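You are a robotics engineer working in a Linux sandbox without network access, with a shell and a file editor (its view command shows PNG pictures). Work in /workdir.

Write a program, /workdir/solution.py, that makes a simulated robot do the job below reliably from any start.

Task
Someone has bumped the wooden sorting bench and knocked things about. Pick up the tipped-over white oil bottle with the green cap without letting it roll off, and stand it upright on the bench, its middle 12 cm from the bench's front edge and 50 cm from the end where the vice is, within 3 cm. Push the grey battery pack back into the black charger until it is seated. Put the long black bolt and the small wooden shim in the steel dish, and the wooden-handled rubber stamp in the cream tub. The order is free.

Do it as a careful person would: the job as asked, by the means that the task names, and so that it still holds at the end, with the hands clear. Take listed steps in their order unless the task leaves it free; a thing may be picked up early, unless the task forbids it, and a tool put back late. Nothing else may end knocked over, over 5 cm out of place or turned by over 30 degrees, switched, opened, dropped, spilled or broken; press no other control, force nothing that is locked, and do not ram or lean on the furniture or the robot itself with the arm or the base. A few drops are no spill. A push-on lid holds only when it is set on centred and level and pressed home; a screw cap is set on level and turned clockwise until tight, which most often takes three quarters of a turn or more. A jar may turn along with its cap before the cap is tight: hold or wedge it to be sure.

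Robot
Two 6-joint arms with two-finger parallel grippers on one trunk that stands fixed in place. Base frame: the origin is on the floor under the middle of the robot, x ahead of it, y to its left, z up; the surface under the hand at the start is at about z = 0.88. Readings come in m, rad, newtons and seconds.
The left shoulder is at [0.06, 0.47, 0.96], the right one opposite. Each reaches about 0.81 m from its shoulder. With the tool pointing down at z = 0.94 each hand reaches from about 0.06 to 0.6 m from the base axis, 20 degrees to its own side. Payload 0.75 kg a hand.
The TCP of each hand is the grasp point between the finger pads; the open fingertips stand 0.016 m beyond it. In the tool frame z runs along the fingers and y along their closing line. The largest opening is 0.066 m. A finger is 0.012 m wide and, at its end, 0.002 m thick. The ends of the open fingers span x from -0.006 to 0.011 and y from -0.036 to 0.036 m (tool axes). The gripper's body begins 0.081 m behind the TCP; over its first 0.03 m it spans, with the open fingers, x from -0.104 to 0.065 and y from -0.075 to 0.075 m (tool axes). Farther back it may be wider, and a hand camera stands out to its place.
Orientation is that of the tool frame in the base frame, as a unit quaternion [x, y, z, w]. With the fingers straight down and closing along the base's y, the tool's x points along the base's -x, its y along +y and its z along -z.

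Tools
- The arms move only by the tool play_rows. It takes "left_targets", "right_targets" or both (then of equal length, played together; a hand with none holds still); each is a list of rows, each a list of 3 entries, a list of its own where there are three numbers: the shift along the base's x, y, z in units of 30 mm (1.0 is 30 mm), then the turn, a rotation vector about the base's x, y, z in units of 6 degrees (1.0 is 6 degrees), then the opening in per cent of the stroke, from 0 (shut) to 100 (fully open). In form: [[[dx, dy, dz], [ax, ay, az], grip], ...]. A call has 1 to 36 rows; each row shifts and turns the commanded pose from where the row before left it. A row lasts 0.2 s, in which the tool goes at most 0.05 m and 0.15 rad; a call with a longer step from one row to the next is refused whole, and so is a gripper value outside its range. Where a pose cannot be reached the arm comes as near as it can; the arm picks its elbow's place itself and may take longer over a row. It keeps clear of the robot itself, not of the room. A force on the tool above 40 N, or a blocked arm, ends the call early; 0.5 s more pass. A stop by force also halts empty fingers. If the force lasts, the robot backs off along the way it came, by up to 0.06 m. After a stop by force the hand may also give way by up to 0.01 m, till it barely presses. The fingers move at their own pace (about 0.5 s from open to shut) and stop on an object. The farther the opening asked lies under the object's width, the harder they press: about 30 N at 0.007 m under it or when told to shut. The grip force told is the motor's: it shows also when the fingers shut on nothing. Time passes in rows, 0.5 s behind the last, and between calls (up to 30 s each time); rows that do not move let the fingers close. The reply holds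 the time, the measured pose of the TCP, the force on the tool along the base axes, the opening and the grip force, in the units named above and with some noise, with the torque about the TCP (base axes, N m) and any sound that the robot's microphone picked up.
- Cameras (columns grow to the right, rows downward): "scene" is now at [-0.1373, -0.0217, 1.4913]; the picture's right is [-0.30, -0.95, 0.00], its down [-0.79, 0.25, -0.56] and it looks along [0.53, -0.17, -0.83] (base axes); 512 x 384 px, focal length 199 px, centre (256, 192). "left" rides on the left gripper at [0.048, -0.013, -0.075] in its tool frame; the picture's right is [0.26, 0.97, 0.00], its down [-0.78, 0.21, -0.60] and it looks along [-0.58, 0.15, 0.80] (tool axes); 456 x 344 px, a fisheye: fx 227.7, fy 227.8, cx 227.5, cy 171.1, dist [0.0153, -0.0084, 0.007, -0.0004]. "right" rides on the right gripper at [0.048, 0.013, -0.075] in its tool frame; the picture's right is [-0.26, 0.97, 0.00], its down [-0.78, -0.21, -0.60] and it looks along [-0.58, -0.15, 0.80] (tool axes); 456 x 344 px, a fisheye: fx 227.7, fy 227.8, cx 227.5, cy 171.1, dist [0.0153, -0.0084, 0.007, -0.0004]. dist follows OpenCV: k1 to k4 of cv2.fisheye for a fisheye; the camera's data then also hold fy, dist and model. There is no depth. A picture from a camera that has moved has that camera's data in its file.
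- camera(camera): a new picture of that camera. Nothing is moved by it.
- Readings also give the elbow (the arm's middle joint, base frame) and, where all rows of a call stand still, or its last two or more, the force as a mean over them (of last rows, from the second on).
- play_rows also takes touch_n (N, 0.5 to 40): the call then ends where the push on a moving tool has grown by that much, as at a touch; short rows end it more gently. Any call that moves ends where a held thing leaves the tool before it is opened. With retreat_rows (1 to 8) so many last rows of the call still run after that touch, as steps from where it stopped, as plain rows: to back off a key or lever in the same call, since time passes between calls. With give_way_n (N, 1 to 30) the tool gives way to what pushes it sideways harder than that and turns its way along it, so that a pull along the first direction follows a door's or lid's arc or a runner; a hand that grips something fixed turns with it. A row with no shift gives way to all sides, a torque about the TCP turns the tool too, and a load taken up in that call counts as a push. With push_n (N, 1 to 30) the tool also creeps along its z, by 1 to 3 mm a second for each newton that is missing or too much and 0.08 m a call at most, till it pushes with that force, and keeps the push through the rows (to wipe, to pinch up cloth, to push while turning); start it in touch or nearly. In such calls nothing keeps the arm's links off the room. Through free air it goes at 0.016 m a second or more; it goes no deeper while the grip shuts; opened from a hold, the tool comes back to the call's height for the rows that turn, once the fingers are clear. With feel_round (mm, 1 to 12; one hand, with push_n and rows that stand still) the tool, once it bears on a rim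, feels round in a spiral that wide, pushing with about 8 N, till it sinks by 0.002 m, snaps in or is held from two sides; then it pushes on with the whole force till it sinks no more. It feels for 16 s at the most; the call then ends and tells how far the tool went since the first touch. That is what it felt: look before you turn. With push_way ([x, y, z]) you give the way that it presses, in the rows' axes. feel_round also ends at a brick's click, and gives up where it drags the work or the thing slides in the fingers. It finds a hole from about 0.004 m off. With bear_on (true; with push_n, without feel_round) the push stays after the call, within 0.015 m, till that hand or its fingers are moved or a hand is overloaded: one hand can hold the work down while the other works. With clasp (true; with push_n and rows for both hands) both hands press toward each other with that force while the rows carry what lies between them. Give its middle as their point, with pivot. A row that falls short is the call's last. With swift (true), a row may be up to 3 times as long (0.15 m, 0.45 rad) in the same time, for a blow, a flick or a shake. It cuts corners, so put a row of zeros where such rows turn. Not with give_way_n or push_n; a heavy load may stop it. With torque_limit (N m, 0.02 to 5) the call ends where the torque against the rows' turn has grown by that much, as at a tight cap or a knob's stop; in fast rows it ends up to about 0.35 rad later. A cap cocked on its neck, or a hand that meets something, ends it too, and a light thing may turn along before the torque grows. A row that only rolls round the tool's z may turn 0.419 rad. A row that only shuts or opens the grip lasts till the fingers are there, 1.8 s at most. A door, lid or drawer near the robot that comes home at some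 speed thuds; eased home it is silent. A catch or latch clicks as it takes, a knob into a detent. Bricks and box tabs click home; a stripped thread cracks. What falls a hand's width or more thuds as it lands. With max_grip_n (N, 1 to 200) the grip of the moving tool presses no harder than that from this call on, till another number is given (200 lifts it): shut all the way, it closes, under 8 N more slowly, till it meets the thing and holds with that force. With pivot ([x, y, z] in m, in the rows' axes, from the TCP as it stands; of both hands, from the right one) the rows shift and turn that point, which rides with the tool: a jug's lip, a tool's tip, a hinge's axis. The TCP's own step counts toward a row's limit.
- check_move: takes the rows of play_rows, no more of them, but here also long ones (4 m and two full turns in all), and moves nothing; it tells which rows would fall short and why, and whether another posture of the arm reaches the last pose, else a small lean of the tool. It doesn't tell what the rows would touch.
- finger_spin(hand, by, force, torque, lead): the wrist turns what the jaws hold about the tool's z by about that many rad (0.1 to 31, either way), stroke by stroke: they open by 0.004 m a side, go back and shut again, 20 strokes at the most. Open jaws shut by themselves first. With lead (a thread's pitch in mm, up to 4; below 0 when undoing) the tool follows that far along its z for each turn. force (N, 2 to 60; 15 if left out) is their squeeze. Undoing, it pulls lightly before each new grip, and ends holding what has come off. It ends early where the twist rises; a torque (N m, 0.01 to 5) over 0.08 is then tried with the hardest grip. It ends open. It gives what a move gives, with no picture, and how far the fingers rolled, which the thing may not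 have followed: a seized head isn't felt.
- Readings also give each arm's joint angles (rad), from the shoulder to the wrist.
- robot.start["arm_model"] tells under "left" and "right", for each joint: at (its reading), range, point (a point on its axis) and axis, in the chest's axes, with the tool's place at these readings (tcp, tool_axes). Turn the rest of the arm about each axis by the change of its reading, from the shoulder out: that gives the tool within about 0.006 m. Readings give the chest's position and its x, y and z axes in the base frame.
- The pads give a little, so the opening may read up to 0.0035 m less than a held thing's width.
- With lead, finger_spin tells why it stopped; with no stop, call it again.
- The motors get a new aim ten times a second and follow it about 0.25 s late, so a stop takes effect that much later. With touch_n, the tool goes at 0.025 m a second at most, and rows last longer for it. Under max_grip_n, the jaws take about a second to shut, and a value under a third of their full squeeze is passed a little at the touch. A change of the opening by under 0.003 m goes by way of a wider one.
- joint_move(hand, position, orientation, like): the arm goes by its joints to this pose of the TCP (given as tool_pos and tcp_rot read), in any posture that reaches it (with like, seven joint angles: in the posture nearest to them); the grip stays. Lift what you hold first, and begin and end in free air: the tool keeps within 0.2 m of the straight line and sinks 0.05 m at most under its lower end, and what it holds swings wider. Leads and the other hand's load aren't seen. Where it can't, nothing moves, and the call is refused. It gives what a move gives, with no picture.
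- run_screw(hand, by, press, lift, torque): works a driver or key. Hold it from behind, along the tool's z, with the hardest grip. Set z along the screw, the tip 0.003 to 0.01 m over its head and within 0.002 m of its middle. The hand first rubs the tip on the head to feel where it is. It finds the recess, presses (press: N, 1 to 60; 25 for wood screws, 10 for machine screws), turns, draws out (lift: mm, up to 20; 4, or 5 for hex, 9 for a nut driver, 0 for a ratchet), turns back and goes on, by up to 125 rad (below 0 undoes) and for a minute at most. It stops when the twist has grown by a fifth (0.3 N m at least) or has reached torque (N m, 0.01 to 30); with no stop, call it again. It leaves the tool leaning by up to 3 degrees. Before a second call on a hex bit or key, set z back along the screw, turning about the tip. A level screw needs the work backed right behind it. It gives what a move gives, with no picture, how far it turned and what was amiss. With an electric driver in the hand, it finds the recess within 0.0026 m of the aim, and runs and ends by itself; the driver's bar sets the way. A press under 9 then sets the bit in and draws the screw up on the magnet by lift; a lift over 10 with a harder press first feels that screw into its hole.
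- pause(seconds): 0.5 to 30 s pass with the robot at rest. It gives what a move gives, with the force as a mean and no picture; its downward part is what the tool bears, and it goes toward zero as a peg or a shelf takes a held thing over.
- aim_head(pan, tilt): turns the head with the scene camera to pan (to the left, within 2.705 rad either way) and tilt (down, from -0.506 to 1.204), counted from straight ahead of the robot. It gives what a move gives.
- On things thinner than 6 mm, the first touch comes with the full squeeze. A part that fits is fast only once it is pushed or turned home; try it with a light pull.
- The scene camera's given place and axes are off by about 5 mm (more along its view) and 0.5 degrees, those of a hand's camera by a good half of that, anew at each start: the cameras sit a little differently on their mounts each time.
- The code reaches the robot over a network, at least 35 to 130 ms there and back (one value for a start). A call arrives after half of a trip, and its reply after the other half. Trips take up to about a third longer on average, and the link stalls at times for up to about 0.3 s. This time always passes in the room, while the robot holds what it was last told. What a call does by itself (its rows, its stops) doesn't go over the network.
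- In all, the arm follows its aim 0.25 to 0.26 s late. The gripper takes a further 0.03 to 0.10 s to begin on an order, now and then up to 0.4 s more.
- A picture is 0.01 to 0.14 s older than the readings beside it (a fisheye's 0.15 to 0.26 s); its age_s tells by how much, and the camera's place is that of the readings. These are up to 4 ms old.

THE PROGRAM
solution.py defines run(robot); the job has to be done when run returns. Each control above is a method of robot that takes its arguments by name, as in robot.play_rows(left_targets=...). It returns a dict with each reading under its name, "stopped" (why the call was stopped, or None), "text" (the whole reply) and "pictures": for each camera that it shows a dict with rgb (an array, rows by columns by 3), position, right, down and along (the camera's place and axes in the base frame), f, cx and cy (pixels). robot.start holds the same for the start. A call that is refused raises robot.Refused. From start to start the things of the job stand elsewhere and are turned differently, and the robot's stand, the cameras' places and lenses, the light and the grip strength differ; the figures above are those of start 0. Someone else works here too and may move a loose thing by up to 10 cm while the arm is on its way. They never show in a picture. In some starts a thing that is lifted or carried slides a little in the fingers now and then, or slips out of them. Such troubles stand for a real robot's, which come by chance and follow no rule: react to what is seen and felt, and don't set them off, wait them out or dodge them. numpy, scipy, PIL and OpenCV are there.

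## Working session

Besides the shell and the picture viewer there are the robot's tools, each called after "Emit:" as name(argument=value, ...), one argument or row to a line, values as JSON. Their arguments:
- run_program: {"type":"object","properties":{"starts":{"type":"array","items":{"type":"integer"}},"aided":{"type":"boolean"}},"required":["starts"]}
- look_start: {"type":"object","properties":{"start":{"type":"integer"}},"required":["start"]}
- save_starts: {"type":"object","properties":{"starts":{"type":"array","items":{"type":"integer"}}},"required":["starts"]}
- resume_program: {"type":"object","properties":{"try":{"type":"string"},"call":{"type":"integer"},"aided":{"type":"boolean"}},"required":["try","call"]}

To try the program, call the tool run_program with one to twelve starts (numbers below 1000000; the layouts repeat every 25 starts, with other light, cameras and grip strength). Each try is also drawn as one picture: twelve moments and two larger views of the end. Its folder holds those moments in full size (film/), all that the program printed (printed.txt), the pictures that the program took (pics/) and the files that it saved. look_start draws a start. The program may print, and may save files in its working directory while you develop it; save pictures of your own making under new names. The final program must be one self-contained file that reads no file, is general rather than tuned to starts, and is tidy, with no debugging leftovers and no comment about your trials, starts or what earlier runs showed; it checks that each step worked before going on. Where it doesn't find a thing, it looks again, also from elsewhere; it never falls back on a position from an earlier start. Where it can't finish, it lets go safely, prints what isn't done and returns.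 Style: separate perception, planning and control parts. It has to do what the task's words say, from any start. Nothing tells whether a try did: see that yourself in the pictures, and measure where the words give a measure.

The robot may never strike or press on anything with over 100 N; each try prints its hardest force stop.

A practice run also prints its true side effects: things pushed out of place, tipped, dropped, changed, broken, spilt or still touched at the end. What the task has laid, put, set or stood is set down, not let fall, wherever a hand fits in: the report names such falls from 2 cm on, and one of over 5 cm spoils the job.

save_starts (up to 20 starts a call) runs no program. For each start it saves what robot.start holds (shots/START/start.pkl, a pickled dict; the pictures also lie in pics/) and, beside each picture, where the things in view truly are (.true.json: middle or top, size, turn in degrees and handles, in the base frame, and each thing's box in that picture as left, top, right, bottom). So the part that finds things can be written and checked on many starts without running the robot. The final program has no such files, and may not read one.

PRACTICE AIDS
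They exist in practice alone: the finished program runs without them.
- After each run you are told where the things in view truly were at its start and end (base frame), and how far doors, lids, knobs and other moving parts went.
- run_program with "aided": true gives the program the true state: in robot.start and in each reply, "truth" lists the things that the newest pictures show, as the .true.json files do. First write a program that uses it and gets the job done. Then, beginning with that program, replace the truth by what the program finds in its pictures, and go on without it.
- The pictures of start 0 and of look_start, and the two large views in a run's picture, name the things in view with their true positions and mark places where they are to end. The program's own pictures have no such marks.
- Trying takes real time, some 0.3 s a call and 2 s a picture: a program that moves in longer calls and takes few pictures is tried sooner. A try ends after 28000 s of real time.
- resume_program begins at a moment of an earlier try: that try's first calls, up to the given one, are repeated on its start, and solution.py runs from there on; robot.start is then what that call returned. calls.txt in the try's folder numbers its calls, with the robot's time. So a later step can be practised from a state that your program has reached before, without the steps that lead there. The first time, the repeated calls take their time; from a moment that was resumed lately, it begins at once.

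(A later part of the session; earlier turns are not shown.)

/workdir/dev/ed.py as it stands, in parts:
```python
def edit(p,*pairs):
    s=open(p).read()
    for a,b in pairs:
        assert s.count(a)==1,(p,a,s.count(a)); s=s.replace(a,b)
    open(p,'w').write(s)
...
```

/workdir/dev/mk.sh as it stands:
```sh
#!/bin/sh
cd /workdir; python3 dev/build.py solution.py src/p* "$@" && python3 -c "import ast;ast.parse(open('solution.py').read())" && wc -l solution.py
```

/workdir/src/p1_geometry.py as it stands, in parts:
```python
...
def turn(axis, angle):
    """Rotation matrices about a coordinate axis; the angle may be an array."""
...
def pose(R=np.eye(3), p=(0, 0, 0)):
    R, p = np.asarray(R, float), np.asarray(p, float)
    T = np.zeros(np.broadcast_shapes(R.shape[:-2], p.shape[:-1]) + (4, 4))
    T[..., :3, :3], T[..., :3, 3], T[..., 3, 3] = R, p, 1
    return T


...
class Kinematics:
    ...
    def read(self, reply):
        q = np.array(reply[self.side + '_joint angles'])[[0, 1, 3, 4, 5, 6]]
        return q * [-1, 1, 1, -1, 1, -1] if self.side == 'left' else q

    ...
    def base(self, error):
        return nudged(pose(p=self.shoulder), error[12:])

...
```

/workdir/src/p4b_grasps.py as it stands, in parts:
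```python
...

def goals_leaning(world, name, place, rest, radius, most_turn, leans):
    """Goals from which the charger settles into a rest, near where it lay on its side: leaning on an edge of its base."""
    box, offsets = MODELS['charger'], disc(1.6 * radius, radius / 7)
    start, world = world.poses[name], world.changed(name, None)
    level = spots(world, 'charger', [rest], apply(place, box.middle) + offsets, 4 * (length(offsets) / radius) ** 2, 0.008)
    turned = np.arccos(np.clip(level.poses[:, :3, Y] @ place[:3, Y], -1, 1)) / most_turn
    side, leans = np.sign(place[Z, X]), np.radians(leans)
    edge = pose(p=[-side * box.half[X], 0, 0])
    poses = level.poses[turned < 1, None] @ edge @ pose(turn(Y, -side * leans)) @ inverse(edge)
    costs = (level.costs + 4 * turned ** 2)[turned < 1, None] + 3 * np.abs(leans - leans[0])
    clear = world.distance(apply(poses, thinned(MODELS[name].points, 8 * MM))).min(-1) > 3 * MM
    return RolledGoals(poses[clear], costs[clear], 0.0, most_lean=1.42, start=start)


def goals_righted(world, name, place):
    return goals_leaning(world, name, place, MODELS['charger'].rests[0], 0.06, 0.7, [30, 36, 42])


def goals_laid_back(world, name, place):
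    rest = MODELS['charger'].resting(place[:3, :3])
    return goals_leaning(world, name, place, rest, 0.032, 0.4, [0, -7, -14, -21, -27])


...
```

```bash
cd /workdir; cat dev/t_right.py; cat dev/t_lean.py; cat dev/drop.py; cat dev/log.py; cat dev/sum.py
```

```text
exec(open('/workdir/dev/lib.py').read()); use('p0','p1','p2','p3','p4')
def show(W,K,n,G):
    t=time.time(); p=plan_transfer(W,K.values(),n,G)
    if p is None: print('   ',n,'NONE',len(G.costs)); return
    a=W.poses[n]@inverse(p.held.place); b=p.goal@inverse(p.held.place); qa,qb=p.kin.joints(a),p.kin.joints(b)
    print('   ',n,len(G.costs),p.kin.side,'cost %.1f tilt %.0f %.0f q2 %.2f %.2f'%(p.cost,np.degrees(np.arccos(-a[2,2])),np.degrees(np.arccos(-b[2,2])),qa[2],qb[2]),'low %.0f'%((apply(p.goal,MODELS[n].hull)[:,2].min()-.88)*1e3),'room %.0f %.0f'%(1e3*W.room(p.kin,qa,p.opening,floor=-.06)[0],1e3*W.changed(n,None).room(p.kin,qb,p.held.width+.012,floor=-.06)[0]),'t %.1f'%(time.time()-t),'off',difference(p.goal,T0)*1e3,'q3 %.2f %.2f'%(qa[3],qb[3]),'path room %.0f q4 %.2f'%(1e3*W.changed(n,None).room(p.kin,p.kin.joints(rolling(n,p.goal,G.start)@inverse(p.held.place)),p.held.width).min(),p.kin.joints(rolling(n,p.goal,G.start)@inverse(p.held.place))[:,4].min()),flush=True)
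for run in sys.argv[1:]:
    D=loadrun(run); K={h:Kinematics(h,D['start']) for h in ('right','left')}
    for l in D['log']:
        if l['kind']=='pic': K[l['side']].error=l['error']
    P=[l for l in D['log'] if l['kind']=='pic' and 'charger' in l.get('poses',{})]
    W=World(D['bench']); W.poses=dict(D['poses']); T1=P[-1]["poses"]["charger"]; T0=P[0]['poses']['charger']; print(run,T1[2,2])
    W.poses.pop("battery",0); W.poses.pop("loaded charger",0); W.poses['charger']=T0; show(W,K,'charger',goals_righted(W,'charger',T0))
    del W.poses['charger']; n='loaded charger'; W.poses[n]=T1; show(W,K,n,goals_laid_back(W,n,T0))
exec(open('/workdir/dev/lib.py').read()); use('p0','p1','p2','p3','p4')
for run in sys.argv[1:]:
    D=loadrun(run); P=[l for l in D['log'] if l['kind']=='pic']; n='loaded charger'
    i=max(i for i,l in enumerate(P) if n in l.get('poses',{})); K,V=views_of(dict(D,log=P[i+1:i+5]))
    T0=[l for l in P if 'charger' in l.get('poses',{})][0]['poses']['charger']
    W=World(D['bench']); W.poses=dict(P[i]['poses']); G=goals_laid_back(W,n,T0); T=Tracker(W)
    T1=W.poses[n]; side=np.sign(T0[2,0]); t=D['TT']['battery charger']
    R=T0[:3,:3]@turn(Y,side*np.radians(35)); guess=pose(R,np.array(t['centre'])+[.004,-.004,0]-R@MODELS['charger'].middle)
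    T.note(n,guess); m=W.middle(n); T.lose(n,m); T.search(V,m); print(run,n in W.poses and np.degrees(np.arccos(W.poses[n][2,2])))
    if n in W.poses:
        p=plan_transfer(W,K.values(),n,goals_laid_back(W,n,T0)); print(p and (p.cost,p.held.width,difference(p.goal,T0)))

# test aid: let go of carried things at a random point of the way, as if they had slipped out
def _drops():
    t0=Worker.travel; state={}
    def travel(self,arm,q,floor=0.0):
        if not state:
            r=np.random.default_rng(int(abs(self.robot.start['pictures']['scene']['position'][0])*1e6))
            state.update(r=r,left=list(r.choice(['bolt','shim','stamp','battery','bottle'],3,replace=False)))
        if arm.held and arm.held.name in state['left']:
            path,room=route(self.world,arm.kin,arm.q,q,arm.gap,arm.load,max(floor,self.floor()))
            if room>3*MM:
                state['left'].remove(arm.held.name); k=int(state['r'].uniform(.05,.8)*len(path))+1
                arm.correction=np.zeros(6); arm.follow(path[:k],.022)
                say('!! DROP',arm.held.name,k,len(path),'low %.0f'%((apply(arm.tool,arm.load)[:,2].min()-BENCH_Z)*1e3),arm.tool[:3,3].round(3))
                arm.set_opening(MAX_GAP); arm.play(np.zeros((3,6))); arm.set_opening(0.0)
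                raise Setback('the arm stopped: the held thing left the tool')
        return t0(self,arm,q,floor)
    Worker.travel=travel
_drops()
import pickle as _pickle, time as _time, traceback as _tb
LOG=[]; VIEWS=[]; TRUTH={}; _out=open('trace.txt','w'); _T0=_time.time(); CALLS=[0]
def say(*a):
    print(*a,file=_out,flush=True)
class _Robot:
    def __init__(s,r): s._r=r; s.t=0
    def __getattr__(s,k):
        f=getattr(s._r,k)
        if k in('start','Refused'): return f
        def g(**kw):
            r=f(**kw); CALLS[0]+=1; s.t=r.get('t',s.t)
            if 'truth' in r and k=='camera': TRUTH.update({t['name']:t for t in r['truth']}); s.truth=r['truth']
            extra=[l for l in r['text'].split('\n') if l and not any(l.startswith(p) for p in('t:','left_','right_','chest','head','left j','right j'))] if k!='camera' else []
            extra=[e[:60] for e in extra if not e.startswith(('stops so far','stopped in'))]
            if r.get('stopped') or extra: say('   <%d %s> %s | %s'%(CALLS[0],k,r.get('stopped'),extra))
            return r
        return g
def _wrap():
    f0=Arm.follow; p0=Arm.picture
    def follow(self,path,*a,**k):
        b=dict(kind='follow',side=self.side,q0=self.q.copy(),aim0=self.aim.copy(),path=np.atleast_2d(path).copy(),k=k,held=self.held and self.held.name)
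        try: return f0(self,path,*a,**k)
        finally:
            b.update(q=self.q.copy(),aim=self.aim.copy(),call=CALLS[0],reply={k:v for k,v in self.reply.items() if k not in('pictures','text','arm_model','truth')}); LOG.append(b)
    def picture(self):
        v=p0(self); VIEWS.append(v); LOG.append(dict(kind='pic',side=self.side,q=v.q.copy(),gap=v.gap,rgb=v.rgb,t=self.reply['t'],call=CALLS[0],truth=getattr(self.robot,'truth',None),held0=self.held and (self.held.name,self.held.place,self.held.width))); return v
    Arm.follow=follow; Arm.picture=picture
    def traced(cls,name,show=None):
        f=getattr(cls,name)
        def g(self,*a,**k):
            say('[%d t=%.0f] %s'%(CALLS[0],RB.t,name),*[x for x in a if isinstance(x,str)],*[x.side for x in a if isinstance(x,Arm)])
            r=f(self,*a,**k)
            if show: show(self,r,*a)
            return r
        setattr(cls,name,g)
    for n in('survey','inspect','grip','roll','carry','release','free_hands','seat','put_aside','push_home'): traced(Worker,n)
    st0=Arm.step_to
    def step_to(self,goal,point=Gripper.PAD,contact=False):
        st0(self,goal,point,contact); w=WORKER.world
        if contact and self.held and point is not Gripper.PAD and 'charger' in w.poses: say('   probe',((apply(inverse(w.poses['charger'])@self.tool,point)-SEAT)*1e3).round(1))
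    Arm.step_to=step_to
    def plan(self,r,task):
        p,relay=r
        if p:
            a=self.world.poses[task.name]@inverse(p.held.place); b=p.goal@inverse(p.held.place)
            say('   plan',task.name,p.kin.side,'RELAY'*relay,'cost %.1f tilt %.0f %.0f q2 %.2f %.2f open %.0f'%(p.cost,np.degrees(np.arccos(-a[2,2])),np.degrees(np.arccos(-b[2,2])),p.kin.joints(a)[2],p.kin.joints(b)[2],p.opening*1e3))
        else: say('   plan',task.name,'NONE')
    traced(Worker,'plan',plan)
    l0=Worker.look
    def look(self,arm,focus=None):
        before=dict(self.world.poses); h=arm.held; v=l0(self,arm,focus); L=[l for l in LOG if l['kind']=='pic'][-1]
        L.update(poses=dict(self.world.poses),focus=focus,held=arm.held and (arm.held.name,arm.held.place,arm.held.width))
        s='   look #%d corr %s'%(len(VIEWS)-1,(arm.correction*1e3).round(1))
        for n,p in before.items():
            if n not in self.world.poses: s+=' LOST '+n
            elif self.world.poses[n] is not p: s+=' %s %.1f (%.2f)'%(n,MODELS[n].apart(p,self.world.poses[n])*1e3,agreement(MODELS[n],self.world.poses[n],[v],self.world.bodies([n])))
            elif n==focus: s+=' %s unchanged'%n
        say(s); return v
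    Worker.look=look
    h0=fit_held
    def fh(held,view,others):
        r=h0(held,view,others); m=pose(p=MODELS[held.name].middle); say('   held',held.name,'score %.2f'%agreement(MODELS[held.name],view.tool@r.place,[view],others),'' if r is held else ('SLID',(difference(r.place@m,held.place@m)*1e3).round(1).tolist()),'gap %.1f'%(view.gap*1e3)); return r
    globals()['fit_held']=fh
    c0=Tracker.confirm
    def confirm(self,name,views):
        p=self.world.poses[name]; c0(self,name,views); w=self.world
        say('   confirm',name,'LOST' if name in w.lost else '%.1f mm score %.2f'%(MODELS[name].apart(p,w.poses[name])*1e3,agreement(MODELS[name],w.poses[name],views,w.bodies([name]))))
    Tracker.confirm=confirm
    s0=Tracker.search
    def search(self,views,around=None):
        lost=list(self.world.lost); s0(self,views,around); w=self.world
        say('   search',len(views),around is None,{n:None if n in w.lost else (w.middle(n).round(3).tolist(),round(agreement(MODELS[n],w.poses[n],best_views(MODELS[n],w.poses[n],views,w.bodies([n]),7),w.bodies([n])),2)) for n in lost})
    Tracker.search=search
    w0=Worker.__init__
    def init(self,robot): w0(self,robot); globals()['WORKER']=self
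    Worker.__init__=init
np.set_printoptions(suppress=True,linewidth=200)
_wrap(); _run=run; _print=print
def print(*a,**k):
    if 'file' not in k: _print('!!',*a,file=_out,flush=True)
    if a and str(a[0]).startswith('Stopped early'): say(_tb.format_exc())
    if not(a and str(a[0]).startswith('   >>')): _print(*a,**k)
def run(robot):
    global RB
    RB=_Robot(robot)
    try: _run(RB)
    except BaseException: say(_tb.format_exc()); raise
    finally:
        for l,v in zip([l for l in LOG if l['kind']=='pic'],VIEWS): l['pose']=v.pose; l['error']=v.kin.error
        say('calls',CALLS[0],'pics',len(VIEWS),'real %.0f'%(_time.time()-_T0),'t',RB.t)
        _pickle.dump(dict(start=robot.start,log=LOG,TT=TRUTH,bench=WORKER.world and WORKER.world.bench,poses=WORKER.world and WORKER.world.poses),open('log.pkl','wb'))
exec(open('/workdir/dev/lib.py').read()); use('p0','p1')
for d in sorted(glob.glob(f'runs/{sys.argv[1]}_start*'),key=lambda d:int(d.split('start')[1])):
    try: D=pickle.load(open(d+'/log.pkl','rb'))
    except Exception as e: print(d,'no log'); continue
    T=D['TT']; s=d[5:]+' '
    if T:
        def rel(a,b): return turn(Z,-np.radians(T[b]['yaw']))@(np.array(T[a]['centre'])-T[b]['centre'])*1e3
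        for a,b in (('roller bolt','steel parts dish'),('wooden shim','steel parts dish'),('rubber stamp','empty plastic tub'),('spare battery pack','battery charger')):
            s+='%s %s t%d | '%(a.split()[1][:4],rel(a,b).round().astype(int),T[a]['tilt'])
        b=T['silicone oil bottle']; c=T['side bench top']; c=c.get('top',c.get('centre')); s+='bottle %s t%d'%(((np.array(b['centre'])-c-[-.188,.37,0])*1e3).round().astype(int),b['tilt'])
    print(s,open(d+'/trace.txt').read().split('\n')[-2])
```

```bash
cd /workdir; rm dev/drop.py; python3 - <<'E'
exec(open('dev/ed.py').read())
edit('src/p4b_grasps.py',
('''def goals_leaning(world, name, place, rest, radius, most_turn, leans):
    """Goals from which the charger settles into a rest, near where it lay on its side: leaning on an edge of its base."""
''','''def goals_leaning(world, name, place, rest, radius, most_turn, leans):
    """Goals from which the charger settles into a rest, near where it lay on its side.

    It leans on an edge of its base; leans gives the angles (degrees) and what each costs.
    """
'''),
("    side, leans = np.sign(place[Z, X]), np.radians(leans)\n","    side = np.sign(place[Z, X])\n"),
("pose(turn(Y, -side * leans))","pose(turn(Y, -side * np.radians(list(leans))))"),
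("[turned < 1, None] + 3 * np.abs(leans - leans[0])","[turned < 1, None] + list(leans.values())"),
("0.06, 0.7, [30, 36, 42])","0.06, 0.7, {30: 0, 36: 0.3, 42: 0.6})"),
("0.032, 0.4, [0, -7, -14, -21, -27])","0.032, 0.4, {0: 0, -7: 0.4, -14: 0.7, -21: 1.1, -26: 1.4, -29: 1.8, -35: 4.5})"),
)
E
python3 dev/t_right.py 019_start29 019_start54 020_start79 020_start104 020_start85; dev/mk.sh dev/log.py
```

```text
019_start29 0.9913756248664356
    charger 544 right cost 4.4 tilt 45 65 q2 1.37 1.03 low 1 room 9 15 t 0.3 off [ -21.4    14.68  -16.66 -910.74  358.75  197.9 ] q3 -0.73 -1.15 path room 15 q4 0.77
    loaded charger 1091 right cost 8.4 tilt 21 60 q2 0.86 1.73 low 2 room 6 14 t 0.4 off [  -3.18   38.48   -5.07 -541.92  281.91   -2.93] q3 0.29 1.53 path room 14 q4 0.53
019_start54 0.9992488534742756
    charger 549 right cost 4.4 tilt 45 65 q2 1.37 0.98 low 1 room 9 14 t 0.1 off [ -12.88   14.71  -17.57 -912.71  358.55  201.61] q3 -0.73 -1.15 path room 14 q4 0.77
    loaded charger 1176 right cost 9.8 tilt 35 64 q2 0.82 1.72 low 2 room 7 6 t 0.3 off [  -5.35   33.49   -6.01 -575.08  210.95  252.17] q3 0.60 1.66 path room 6 q4 0.61
020_start79 0.9934917294440072
    charger 556 right cost 4.5 tilt 45 65 q2 1.35 0.98 low 1 room 9 15 t 0.3 off [ -13.01   14.77  -16.43 -884.92  355.99  205.56] q3 -0.74 -1.15 path room 15 q4 0.80
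    loaded charger 1126 right cost 8.7 tilt 20 60 q2 0.86 1.73 low 1 room 5 16 t 0.7 off [  -3.06   38.23   -6.3  -539.43  286.61   -4.65] q3 -0.08 1.53 path room 16 q4 0.46
020_start104 0.9918559449020018
    charger 539 right cost 4.4 tilt 45 65 q2 1.36 0.96 low 1 room 9 15 t 0.1 off [ -12.89   14.7   -16.57 -886.78  360.11  196.81] q3 -0.74 -1.14 path room 15 q4 0.80
    loaded charger 1079 right cost 8.9 tilt 20 60 q2 0.85 1.74 low 1 room 5 15 t 0.6 off [  -3.13   38.29   -5.86 -541.1   283.37   -8.62] q3 -0.15 1.58 path room 15 q4 0.44
020_start85 0.997656665494424
    charger 1015 right cost 5.2 tilt 55 67 q2 1.21 0.79 low 1 room 9 18 t 0.1 off [   2.79    4.07  -12.97 -796.6   339.75  238.37] q3 -1.01 -1.19 path room 18 q4 0.90
    loaded charger 2259 right cost 10.0 tilt 45 73 q2 1.04 1.56 low 2 room 7 7 t 0.4 off [  36.74   28.11   -2.7  -403.45  308.03 -261.61] q3 -0.61 -1.95 path room 7 q4 0.44
2497 solution.py
```

Emit:
run_program(
  starts=[79,104,54,85],
  aided=true,
)

```text
start 79: the program ran to its end; ended at 751 s after 342 calls; force stops 0; side effects: none; picture: runs/021_start79/film.png
truly, at the start (base frame, m): battery charger middle [0.67, -0.393, 0.92], turned 67.0 degrees; roller bolt middle [0.382, -0.055, 0.884], turned -90.0 degrees; steel parts dish middle [0.535, -0.092, 0.901], turned -20.0 degrees; wooden shim middle [0.316, -0.174, 0.89], turned -115.0 degrees; silicone oil bottle middle [0.344, -0.437, 0.902], turned 2.0 degrees; side bench top top [0.538, -0.52, 0.88], turned -90.0 degrees; rubber stamp middle [0.35, -0.319, 0.919], turned -90.0 degrees; empty plastic tub middle [0.321, 0.048, 0.91], turned 152.0 degrees; lid middle [0.344, -0.494, 0.902], turned 2.0 degrees; vice jaw middle [0.233, 0.22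, 0.95], slid to -0.0 (shut 0.0, open 0.08); parts scale middle [0.549, -0.502, 0.889], turned -91.0 degrees; vice screw bar middle [0.158, 0.22, 0.926], turned to -0.0 degrees (shut 0.0, open 200.0); spare battery pack middle [0.29, -0.07, 0.907], turned -90.0 degrees; battery charger cord middle [0.659, -0.282, 0.916]; ink pad middle [0.31, -0.68, 0.888], turned -90.0 degrees; battery charger plug middle [0.727, -0.25, 0.942], turned -90.0 degrees
truly, at the end (base frame, m): battery charger middle [0.653, -0.371, 0.92], turned 71.0 degrees; roller bolt middle [0.525, -0.103, 0.898], turned 159.0 degrees; steel parts dish middle [0.535, -0.092, 0.901], turned -20.0 degrees; wooden shim middle [0.539, -0.085, 0.91], turned 166.0 degrees; silicone oil bottle middle [0.351, -0.154, 0.941], turned 165.0 degrees; side bench top top [0.538, -0.52, 0.88], turned -90.0 degrees; rubber stamp middle [0.321, 0.047, 0.923], turned 0.0 degrees; empty plastic tub middle [0.321, 0.048, 0.91], turned 152.0 degrees; ink pad middle [0.31, -0.68, 0.888], turned -90.0 degrees; motor test switch middle [0.43, -0.8, 0.951], turned to 0.0 degrees (shut 0.0, open 60.0); parts scale tare button middle [0.462, -0.555, 0.899], slid to -0.0 (shut 0.0, open 0.002)
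truly, parts that move: vice jaw slides from 0 (shut) to 80 (open) mm: -0 at the start, -0 to -0 on the way, -0 at the end; vice screw bar turns from 0 (shut) to 200 (open) degrees: -0 at the start, -0 to -0 on the way, -0 at the end; motor test switch turns from 0 (shut) to 60 (open) degrees: 0 at the start, 0 to 0 on the way, 0 at the end; second left small parts cabinet drawer slides from 0 (shut) to 125 (open) mm: 0 at the start, 0 to 0 on the way, 0 at the end; second second small parts cabinet drawer slides from 0 (shut) to 125 (open) mm: 0 at the start, 0 to 0 on the way, 0 at the end; top left small parts cabinet drawer slides from 0 (shut) to 125 (open) mm: 0 at the start, 0 to 0 on the way, 0 at the end; top second small parts cabinet drawer slides from 0 (shut) to 125 (open) mm: 0 at the start, 0 to 0 on the way, 0 at the end; third left small parts cabinet drawer slides from 0 (shut) to 125 (open) mm: 0 at the start, 0 to 0 on the way, 0 at the end
Starting the step afresh: the charger is not where it was.

start 104: the program ran to its end; ended at 760 s after 323 calls; force stops 0; side effects: none; picture: runs/021_start104/film.png
truly, at the start (base frame, m): battery charger middle [0.67, -0.393, 0.92], turned 67.0 degrees; roller bolt middle [0.382, -0.055, 0.884], turned -90.0 degrees; steel parts dish middle [0.535, -0.092, 0.901], turned -20.0 degrees; wooden shim middle [0.316, -0.174, 0.89], turned -115.0 degrees; silicone oil bottle middle [0.344, -0.437, 0.902], turned 2.0 degrees; side bench top top [0.538, -0.52, 0.88], turned -90.0 degrees; rubber stamp middle [0.35, -0.319, 0.919], turned -90.0 degrees; empty plastic tub middle [0.321, 0.048, 0.91], turned 152.0 degrees; spare battery pack middle [0.29, -0.07, 0.907], turned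 -90.0 degrees; vice jaw middle [0.233, 0.22, 0.95], slid to -0.0 (shut 0.0, open 0.08); lid middle [0.344, -0.494, 0.902], turned 2.0 degrees; vice screw bar middle [0.158, 0.22, 0.926], turned to -0.0 degrees (shut 0.0, open 200.0); parts scale middle [0.549, -0.502, 0.889], turned -91.0 degrees; battery charger cord middle [0.659, -0.282, 0.916]
truly, at the end (base frame, m): battery charger middle [0.655, -0.377, 0.921], turned 65.0 degrees; steel parts dish middle [0.548, -0.005, 0.901], turned -23.0 degrees; wooden shim middle [0.542, 0.005, 0.902], turned -149.0 degrees; silicone oil bottle middle [0.351, -0.151, 0.941], turned -60.0 degrees; side bench top top [0.538, -0.52, 0.88], turned -90.0 degrees; rubber stamp middle [0.322, 0.048, 0.923], turned 17.0 degrees; empty plastic tub middle [0.321, 0.048, 0.91], turned 152.0 degrees; ink pad middle [0.31, -0.68, 0.888], turned -90.0 degrees; motor test switch middle [0.43, -0.8, 0.951], turned to 0.0 degrees (shut 0.0, open 60.0); parts scale tare button middle [0.462, -0.555, 0.899], slid to -0.0 (shut 0.0, open 0.002)
truly, parts that move: vice jaw slides from 0 (shut) to 80 (open) mm: -0 at the start, -0 to -0 on the way, -0 at the end; vice screw bar turns from 0 (shut) to 200 (open) degrees: -0 at the start, -0 to -0 on the way, -0 at the end; motor test switch turns from 0 (shut) to 60 (open) degrees: 0 at the start, 0 to 0 on the way, 0 at the end; second left small parts cabinet drawer slides from 0 (shut) to 125 (open) mm: 0 at the start, 0 to 0 on the way, 0 at the end; second second small parts cabinet drawer slides from 0 (shut) to 125 (open) mm: 0 at the start, 0 to 0 on the way, 0 at the end; top left small parts cabinet drawer slides from 0 (shut) to 125 (open) mm: 0 at the start, 0 to 0 on the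 way, 0 at the end; top second small parts cabinet drawer slides from 0 (shut) to 125 (open) mm: 0 at the start, 0 to 0 on the way, 0 at the end; third left small parts cabinet drawer slides from 0 (shut) to 125 (open) mm: 0 at the start, 0 to 0 on the way, 0 at the end
Starting the step afresh: the dish is not where it was.

start 54: the program ran to its end; ended at 1062 s after 468 calls; force stops 0; side effects: charger was pushed out of place; picture: runs/021_start54/film.png
truly, at the start (base frame, m): battery charger middle [0.67, -0.393, 0.92], turned 67.0 degrees; roller bolt middle [0.382, -0.055, 0.884], turned -90.0 degrees; steel parts dish middle [0.535, -0.092, 0.901], turned -20.0 degrees; wooden shim middle [0.316, -0.174, 0.89], turned -115.0 degrees; silicone oil bottle middle [0.344, -0.437, 0.902], turned 2.0 degrees; side bench top top [0.538, -0.52, 0.88], turned -90.0 degrees; rubber stamp middle [0.35, -0.319, 0.919], turned -90.0 degrees; empty plastic tub middle [0.321, 0.048, 0.91], turned 152.0 degrees; lid middle [0.344, -0.494, 0.902], turned 2.0 degrees; spare battery pack middle [0.29, -0.07, 0.907], turned -90.0 degrees; vice jaw middle [0.233, 0.22, 0.95], slid to -0.0 (shut 0.0, open 0.08); vice screw bar middle [0.158, 0.22, 0.926], turned to -0.0 degrees (shut 0.0, open 200.0); parts scale middle [0.549, -0.502, 0.889], turned -91.0 degrees; battery charger cord middle [0.659, -0.282, 0.916]
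truly, at the end (base frame, m): battery charger middle [0.67, -0.342, 0.91], turned 85.0 degrees; roller bolt middle [0.514, -0.098, 0.899], turned -37.0 degrees; steel parts dish middle [0.534, -0.09, 0.901], turned -23.0 degrees; wooden shim middle [0.538, -0.091, 0.904], turned -105.0 degrees; silicone oil bottle middle [0.35, -0.153, 0.941], turned 15.0 degrees; side bench top top [0.538, -0.52, 0.88], turned -90.0 degrees; rubber stamp middle [0.322, 0.048, 0.923], turned -44.0 degrees; empty plastic tub middle [0.321, 0.048, 0.91], turned 152.0 degrees; ink pad middle [0.31, -0.68, 0.888], turned -90.0 degrees; motor test switch middle [0.43, -0.8, 0.951], turned to 0.0 degrees (shut 0.0, open 60.0); parts scale tare button middle [0.462, -0.555, 0.899], slid to -0.0 (shut 0.0, open 0.002)
truly, parts that move: vice jaw slides from 0 (shut) to 80 (open) mm: -0 at the start, -0 to -0 on the way, -0 at the end; vice screw bar turns from 0 (shut) to 200 (open) degrees: -0 at the start, -0 to -0 on the way, -0 at the end; motor test switch turns from 0 (shut) to 60 (open) degrees: 0 at the start, 0 to 0 on the way, 0 at the end; second second small parts cabinet drawer slides from 0 (shut) to 125 (open) mm: 0 at the start, 0 to 0 on the way, 0 at the end; second left small parts cabinet drawer slides from 0 (shut) to 125 (open) mm: 0 at the start, 0 to 0 on the way, 0 at the end; top second small parts cabinet drawer slides from 0 (shut) to 125 (open) mm: 0 at the start, 0 to 0 on the way, 0 at the end; top left small parts cabinet drawer slides from 0 (shut) to 125 (open) mm: 0 at the start, 0 to 0 on the way, 0 at the end; third second small parts cabinet drawer slides from 0 (shut) to 125 (open) mm: 0 at the start, 0 to 0 on the way, 0 at the end
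Starting the step afresh: the charger is not where it was.
Starting the step afresh: the loaded charger is not where it was.
Starting the step afresh: the fingers shut to 0 mm on the loaded charger.
Starting the step afresh: the loaded charger is not where it was.
Starting the step afresh: the fingers shut to 0 mm on the loaded charger.
Starting the step afresh: the loaded charger is not where it was.
Not done: the charger laid back as it was found.

start 85: the program ran to its end; ended at 803 s after 336 calls; force stops 0; side effects: none; picture: runs/021_start85/film.png
truly, at the start (base frame, m): battery charger middle [0.688, -0.333, 0.92], turned 63.0 degrees; roller bolt middle [0.432, -0.005, 0.884], turned -90.0 degrees; steel parts dish middle [0.655, -0.061, 0.901], turned -48.0 degrees; wooden shim middle [0.352, -0.108, 0.89], turned -28.0 degrees; silicone oil bottle middle [0.394, -0.387, 0.902], turned 2.0 degrees; side bench top top [0.588, -0.47, 0.88], turned -90.0 degrees; rubber stamp middle [0.4, -0.269, 0.919], turned -90.0 degrees; empty plastic tub middle [0.501, 0.111, 0.91], turned 87.0 degrees; vice jaw middle [0.283, 0.27, 0.95], slid to -0.0 (shut 0.0, open 0.08); ink pad middle [0.36, -0.63, 0.888], turned -90.0 degrees; vice screw bar middle [0.208, 0.27, 0.926], turned to -0.0 degrees (shut 0.0, open 200.0); motor test switch middle [0.48, -0.75, 0.951], turned to 0.0 degrees (shut 0.0, open 60.0); lid middle [0.394, -0.444, 0.902], turned 2.0 degrees
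truly, at the end (base frame, m): battery charger middle [0.7, -0.305, 0.92], turned 72.0 degrees; roller bolt middle [0.671, -0.056, 0.898], turned 126.0 degrees; steel parts dish middle [0.655, -0.061, 0.901], turned -48.0 degrees; wooden shim middle [0.655, -0.065, 0.911], turned -153.0 degrees; silicone oil bottle middle [0.402, -0.102, 0.941], turned 88.0 degrees; side bench top top [0.588, -0.47, 0.88], turned -90.0 degrees; rubber stamp middle [0.486, 0.164, 0.923], turned 89.0 degrees; empty plastic tub middle [0.485, 0.166, 0.91], turned 88.0 degrees; ink pad middle [0.36, -0.63, 0.888], turned -90.0 degrees; motor test switch middle [0.48, -0.75, 0.951], turned to 0.0 degrees (shut 0.0, open 60.0); parts scale tare button middle [0.513, -0.505, 0.899], slid to -0.0 (shut 0.0, open 0.002)
truly, parts that move: vice jaw slides from 0 (shut) to 80 (open) mm: -0 at the start, -0 to -0 on the way, -0 at the end; vice screw bar turns from 0 (shut) to 200 (open) degrees: -0 at the start, -0 to -0 on the way, -0 at the end; motor test switch turns from 0 (shut) to 60 (open) degrees: 0 at the start, 0 to 0 on the way, 0 at the end; second left small parts cabinet drawer slides from 0 (shut) to 125 (open) mm: 0 at the start, 0 to 0 on the way, 0 at the end; top left small parts cabinet drawer slides from 0 (shut) to 125 (open) mm: 0 at the start, 0 to 0 on the way, 0 at the end; second second small parts cabinet drawer slides from 0 (shut) to 125 (open) mm: 0 at the start, 0 to 0 on the way, 0 at the end; top second small parts cabinet drawer slides from 0 (shut) to 125 (open) mm: 0 at the start, 0 to 0 on the way, 0 at the end; left side bench drawer slides from 0 (shut) to 385 (open) mm: 0 at the start, 0 to 0 on the way, 0 at the end
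Starting the step afresh: the tub is not where it was.
```

```bash
cd /workdir; python3 dev/sum.py 021; awk '/plan loaded/{f=1} f' runs/021_start54/trace.txt | cut -c1-170 | head -120
```

```text
021_start54 bolt [-15 -15  -2] t86 | shim [4 1 3] t0 | stam [-1  0 13] t0 | batt [ 1 17 25] t6 | bottle [ 0 -3 61] t0 calls 468 pics 159 real 721 t 1062.0
021_start79 bolt [ -6 -14  -3] t86 | shim [1 8 9] t4 | stam [ 0  1 13] t0 | batt [-20  22   0] t90 | bottle [ 1 -4 61] t0 calls 342 pics 112 real 527 t 751.2
021_start85 bolt [ 7 15 -3] t87 | shim [ 3 -3 10] t7 | stam [-2 -1 13] t0 | batt [-20  23   0] t90 | bottle [ 2 -2 61] t0 calls 336 pics 107 real 556 t 802.8
021_start104 bolt [12 -7 -2] t86 | shim [-9  7  1] t74 | stam [-1  0 13] t0 | batt [-22  19   1] t88 | bottle [ 1 -1 61] t0 calls 323 pics 118 real 502 t 759.5
   plan loaded charger right  cost 8.8 tilt 20 61 q2 0.84 1.75 open 63
[308 t=657] inspect loaded charger right
   look #101 corr [-0.3 -0.3 -0.4 -1.3  0.2  0.4]
   look #102 corr [ 0.1  0.3 -0.   0.3 -1.3  1. ]
   confirm loaded charger 1.5 mm score 0.67
[312 t=668] plan
   plan loaded charger right  cost 8.8 tilt 20 61 q2 0.85 1.73 open 66
[312 t=668] roll right
[312 t=668] grip right
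   look #103 corr [-0.3 -0.4  0.2 -2.3  0.9 -2.2] loaded charger 0.6 (0.69)
   look #104 corr [-0.5  0.4 -0.3 -0.4  0.6  1.1] loaded charger 0.5 (0.69)
[322 t=699] release right
   look #105 corr [-0.3 -0.   0.1 -0.  -2.2 -0.6]
   look #106 corr [-0.4 -1.  -0.9 -0.3  0.8 -1.4]
   look #107 corr [-0.1 -1.4  0.3  3.  -1.  -1.6]
   look #108 corr [-0.4 -0.1 -0.   3.7 -1.  -2.2]
   search 4 False {'loaded charger': ([0.661, -0.365, 0.933], 0.72)}
[334 t=722] inspect loaded charger right
   look #109 corr [-0.3  0.   0.1 -0.8 -3.5 -1.4]
   look #110 corr [ 0.  0.  0.  0.  0. -0.]
   confirm loaded charger 0.7 mm score 0.75
[338 t=732] plan
   plan loaded charger right  cost 7.5 tilt 51 41 q2 0.87 1.32 open 66
[338 t=732] inspect loaded charger right
   look #111 corr [-0.1 -0.1  0.4  0.3 -2.4 -1.3]
   look #112 corr [ 0.1  0.1 -0.7 -1.5 -1.9 -0.7]
   confirm loaded charger 1.1 mm score 0.78
[342 t=742] plan
   plan loaded charger right  cost 7.6 tilt 51 40 q2 0.85 1.31 open 66
[342 t=742] roll right
[342 t=742] grip right
   look #113 corr [-0.3 -1.2 -0.2 -3.5 -0.2 -2. ] loaded charger 1.0 (0.53)
   look #114 corr [-0.1 -0.9  0.8 -4.3 -1.4 -0.7] LOST loaded charger
!! Starting the step afresh: the loaded charger is not where it was.
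[346 t=754] free_hands
   look #115 corr [-0.3 -0.  -0.6 -0.1  0.1  0.3]
   look #116 corr [-0.5  0.   0.4 -2.1 -0.8 -0.7]
   look #117 corr [ 0.   0.3 -0.2 -1.6 -0.  -0.3]
   look #118 corr [ 0.2  0.3  0.   0.3 -3.  -0. ]
   search 4 False {'loaded charger': ([0.668, -0.337, 0.922], 0.67)}
[355 t=777] plan
   plan loaded charger right  cost 8.9 tilt 20 61 q2 0.83 1.73 open 66
[355 t=777] inspect loaded charger right
   look #119 corr [-0.2 -0.1  0.7 -1.2 -1.1 -1.9]
   look #120 corr [ 0.5 -0.6 -0.3 -1.8 -2.1 -1.4]
   confirm loaded charger 0.9 mm score 0.70
[359 t=792] plan
   plan loaded charger right  cost 8.8 tilt 20 61 q2 0.84 1.73 open 66
[359 t=792] roll right
[359 t=792] grip right
   look #121 corr [ 0.2 -0.9  0.2 -2.   0.1 -1.9] loaded charger 0.6 (0.73)
   look #122 corr [ 0.  0. -0.  0. -0. -0.] loaded charger 1.1 (0.67)
[368 t=821] release right
   look #123 corr [-0.4  0.6 -0.1  1.8  0.4 -2.1]
   look #124 corr [ 0.   0.2  0.3  0.6 -3.8 -0. ]
   look #125 corr [-1.1  0.3 -0.9  1.5  0.3 -0.9]
   look #126 corr [ 0.7  0.1  0.5  1.3 -3.6  1.5]
   search 4 False {'loaded charger': ([0.661, -0.365, 0.933], 0.74)}
[380 t=844] inspect loaded charger right
   look #127 corr [ 0.5  0.4  0.2  0.1 -4.   0.4]
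   look #128 corr [ 0.3 -0.4 -0.3  0.7 -1.  -4.2]
   confirm loaded charger 1.2 mm score 0.68
[384 t=853] plan
   plan loaded charger right  cost 8.1 tilt 55 45 q2 0.95 1.38 open 66
[384 t=853] inspect loaded charger right
   look #129 corr [-0.2  0.3  0.6  0.3 -0.8 -2.1]
   look #130 corr [-0.   0.4 -0.   0.3 -1.   0.1]
   confirm loaded charger 0.7 mm score 0.78
[388 t=863] plan
   plan loaded charger right  cost 8.2 tilt 55 45 q2 0.96 1.39 open 66
[388 t=863] roll right
[388 t=863] grip right
   look #131 corr [-0.6 -0.7 -1.5 -3.3  1.7 -1.2] loaded charger 1.3 (0.59)
   look #132 corr [ 0.  -0.9 -0.  -3.2 -0.8  1.2] loaded charger unchanged
!! Starting the step afresh: the fingers shut to 0 mm on the loaded charger.
[399 t=885] free_hands
[400 t=887] plan
   plan loaded charger right  cost 8.2 tilt 55 45 q2 0.96 1.39 open 66
[400 t=887] inspect loaded charger right
   look #133 corr [-0.  -0.2  0.3  0.6 -2.4  0.5]
   look #134 corr [ 0.6 -0.3 -0.   0.5 -1.6 -0.5]
   confirm loaded charger LOST
!! Starting the step afresh: the loaded charger is not where it was.
[404 t=900] free_hands
   look #135 corr [ 0.  0.  0. -0. -0. -0.]
   look #136 corr [-0.2 -0.1  0.1  1.  -1.5 -1.1]
   look #137 corr [ 0.1 -0.9 -0.7  0.4  0.6  0.6]
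   look #138 corr [ 0.3 -0.2  0.2 -0.9 -2.4  0.7]
   search 4 False {'loaded charger': ([0.669, -0.353, 0.922], 0.65)}
[412 t=917] plan
   plan loaded charger right  cost 8.8 tilt 20 61 q2 0.84 1.73 open 66
[412 t=917] inspect loaded charger right
   look #139 corr [ 0.1 -0.9 -0.2 -0.3 -1.8 -2.2]
   look #140 corr [-0.1  0.6 -0.2 -0.1 -1.2  0.7]
   confirm loaded charger 0.9 mm score 0.69
[416 t=931] plan
   plan loaded charger right  cost 8.8 tilt 20 61 q2 0.84 1.74 open 66
[416 t=931] roll right
[416 t=931] grip right
   look #141 corr [-0.1 -0.2 -0.2 -0.9  1.2 -1.3] loaded charger 1.0 (0.75)
   look #142 corr [ 0.  0. -0. -0. -0. -0.] loaded charger 1.0 (0.61)
[425 t=961] release right
   look #143 corr [-0.3 -0.3  0.8 -0.1 -2.3 -2.2]
   look #144 corr [-0.6  0.1  0.2  0.1 -1.9  1.9]
   look #145 corr [ 0.3 -0.9 -0.1 -0.  -1.7 -1.2]
   look #146 corr [-0.2 -0.5 -0.5  2.4  0.4 -0.6]
   search 4 False {'loaded charger': ([0.661, -0.364, 0.933], 0.71)}
[437 t=985] inspect loaded charger right
   look #147 corr [-0.9 -1.3  0.4 -3.8  0.4 -2.3]
   look #148 corr [-0.3  0.5  0.1  0.7 -1.4  0.9]
   confirm loaded charger 0.6 mm score 0.77
[441 t=996] plan
   plan loaded charger right  cost 7.9 tilt 51 40 q2 0.86 1.31 open 66
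[441 t=996] inspect loaded charger right
   look #149 corr [ 0.6 -0.3  0.3 -1.3 -3.  -2.3]
   look #150 corr [-0.3 -0.3 -0.5  0.4  0.5 -3.3]
   confirm loaded charger 0.7 mm score 0.65
[445 t=1005] plan
   plan loaded charger right  cost 7.8 tilt 55 45 q2 0.98 1.38 open 66
[445 t=1005] roll right
```

View /workdir/runs/021_start54/film.png

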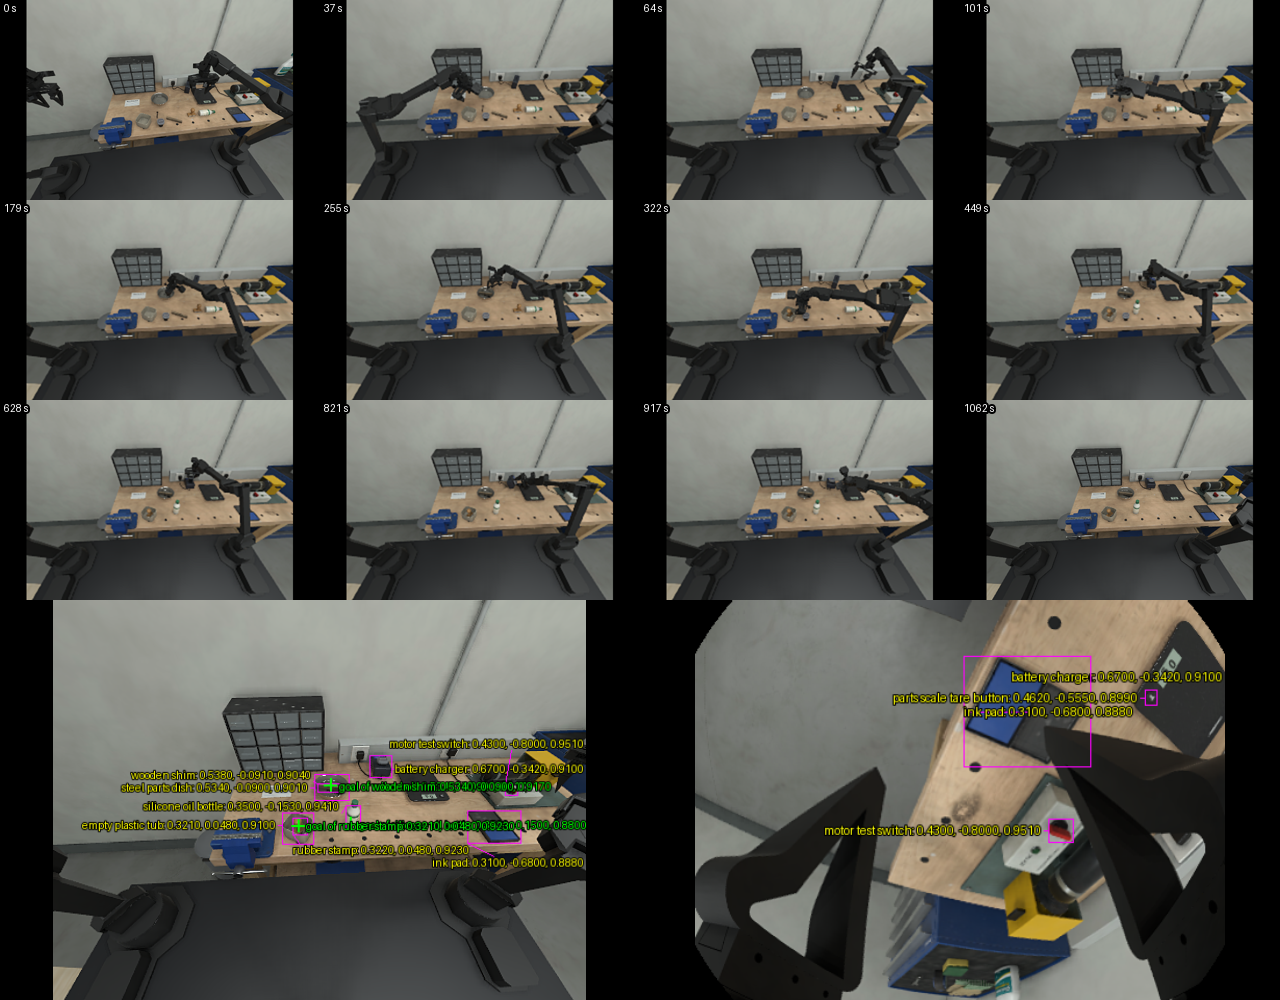

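```bash
cd /workdir; ls runs | grep -E "start(4|10|29|35|54|60|79|85|104|110)$" | tr '\n' ' '; echo; ls runs/021_start54; ls runs/016_start4; grep -l "side effect" -r runs --include=*.txt | head; grep -n "charger" runs/021_start54/printed.txt | head; ls tmp | head -50
```

```text
007_start10 007_start4 015_start10 015_start4 016_start10 016_start4 018_start10 018_start4 019_start29 019_start35 019_start54 019_start60 020_start104 020_start110 020_start29 020_start54 020_start79 020_start85 021_start104 021_start54 021_start79 021_start85 
calls.txt
film
film.png
log.pkl
pics
printed.txt
solution.py
trace.txt
calls.txt
film.png
printed.txt
solution.py
trace.txt
1:Starting the step afresh: the charger is not where it was.
2:Starting the step afresh: the loaded charger is not where it was.
3:Starting the step afresh: the fingers shut to 0 mm on the loaded charger.
4:Starting the step afresh: the loaded charger is not where it was.
5:Starting the step afresh: the fingers shut to 0 mm on the loaded charger.
6:Starting the step afresh: the loaded charger is not where it was.
7:Not done: the charger laid back as it was found.
a.png
a.txt
b.png
b.txt
colours.pkl
ctl.npy
d.py
m0.png
m1.png
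m2.png
m_battery.py
m_stamp.py
m_tub.py
map.npy
o1.txt
o2.txt
opt_battery.txt
opt_stamp.txt
opt_tub.txt
s.png
s1.png
shape_battery.pkl
shape_bolt.pkl
shape_bottle.pkl
shape_charger.pkl
shape_dish.pkl
shape_shim.pkl
shape_stamp.pkl
shape_tub.pkl
src_019
src_old1
vox.npy
x.py
```

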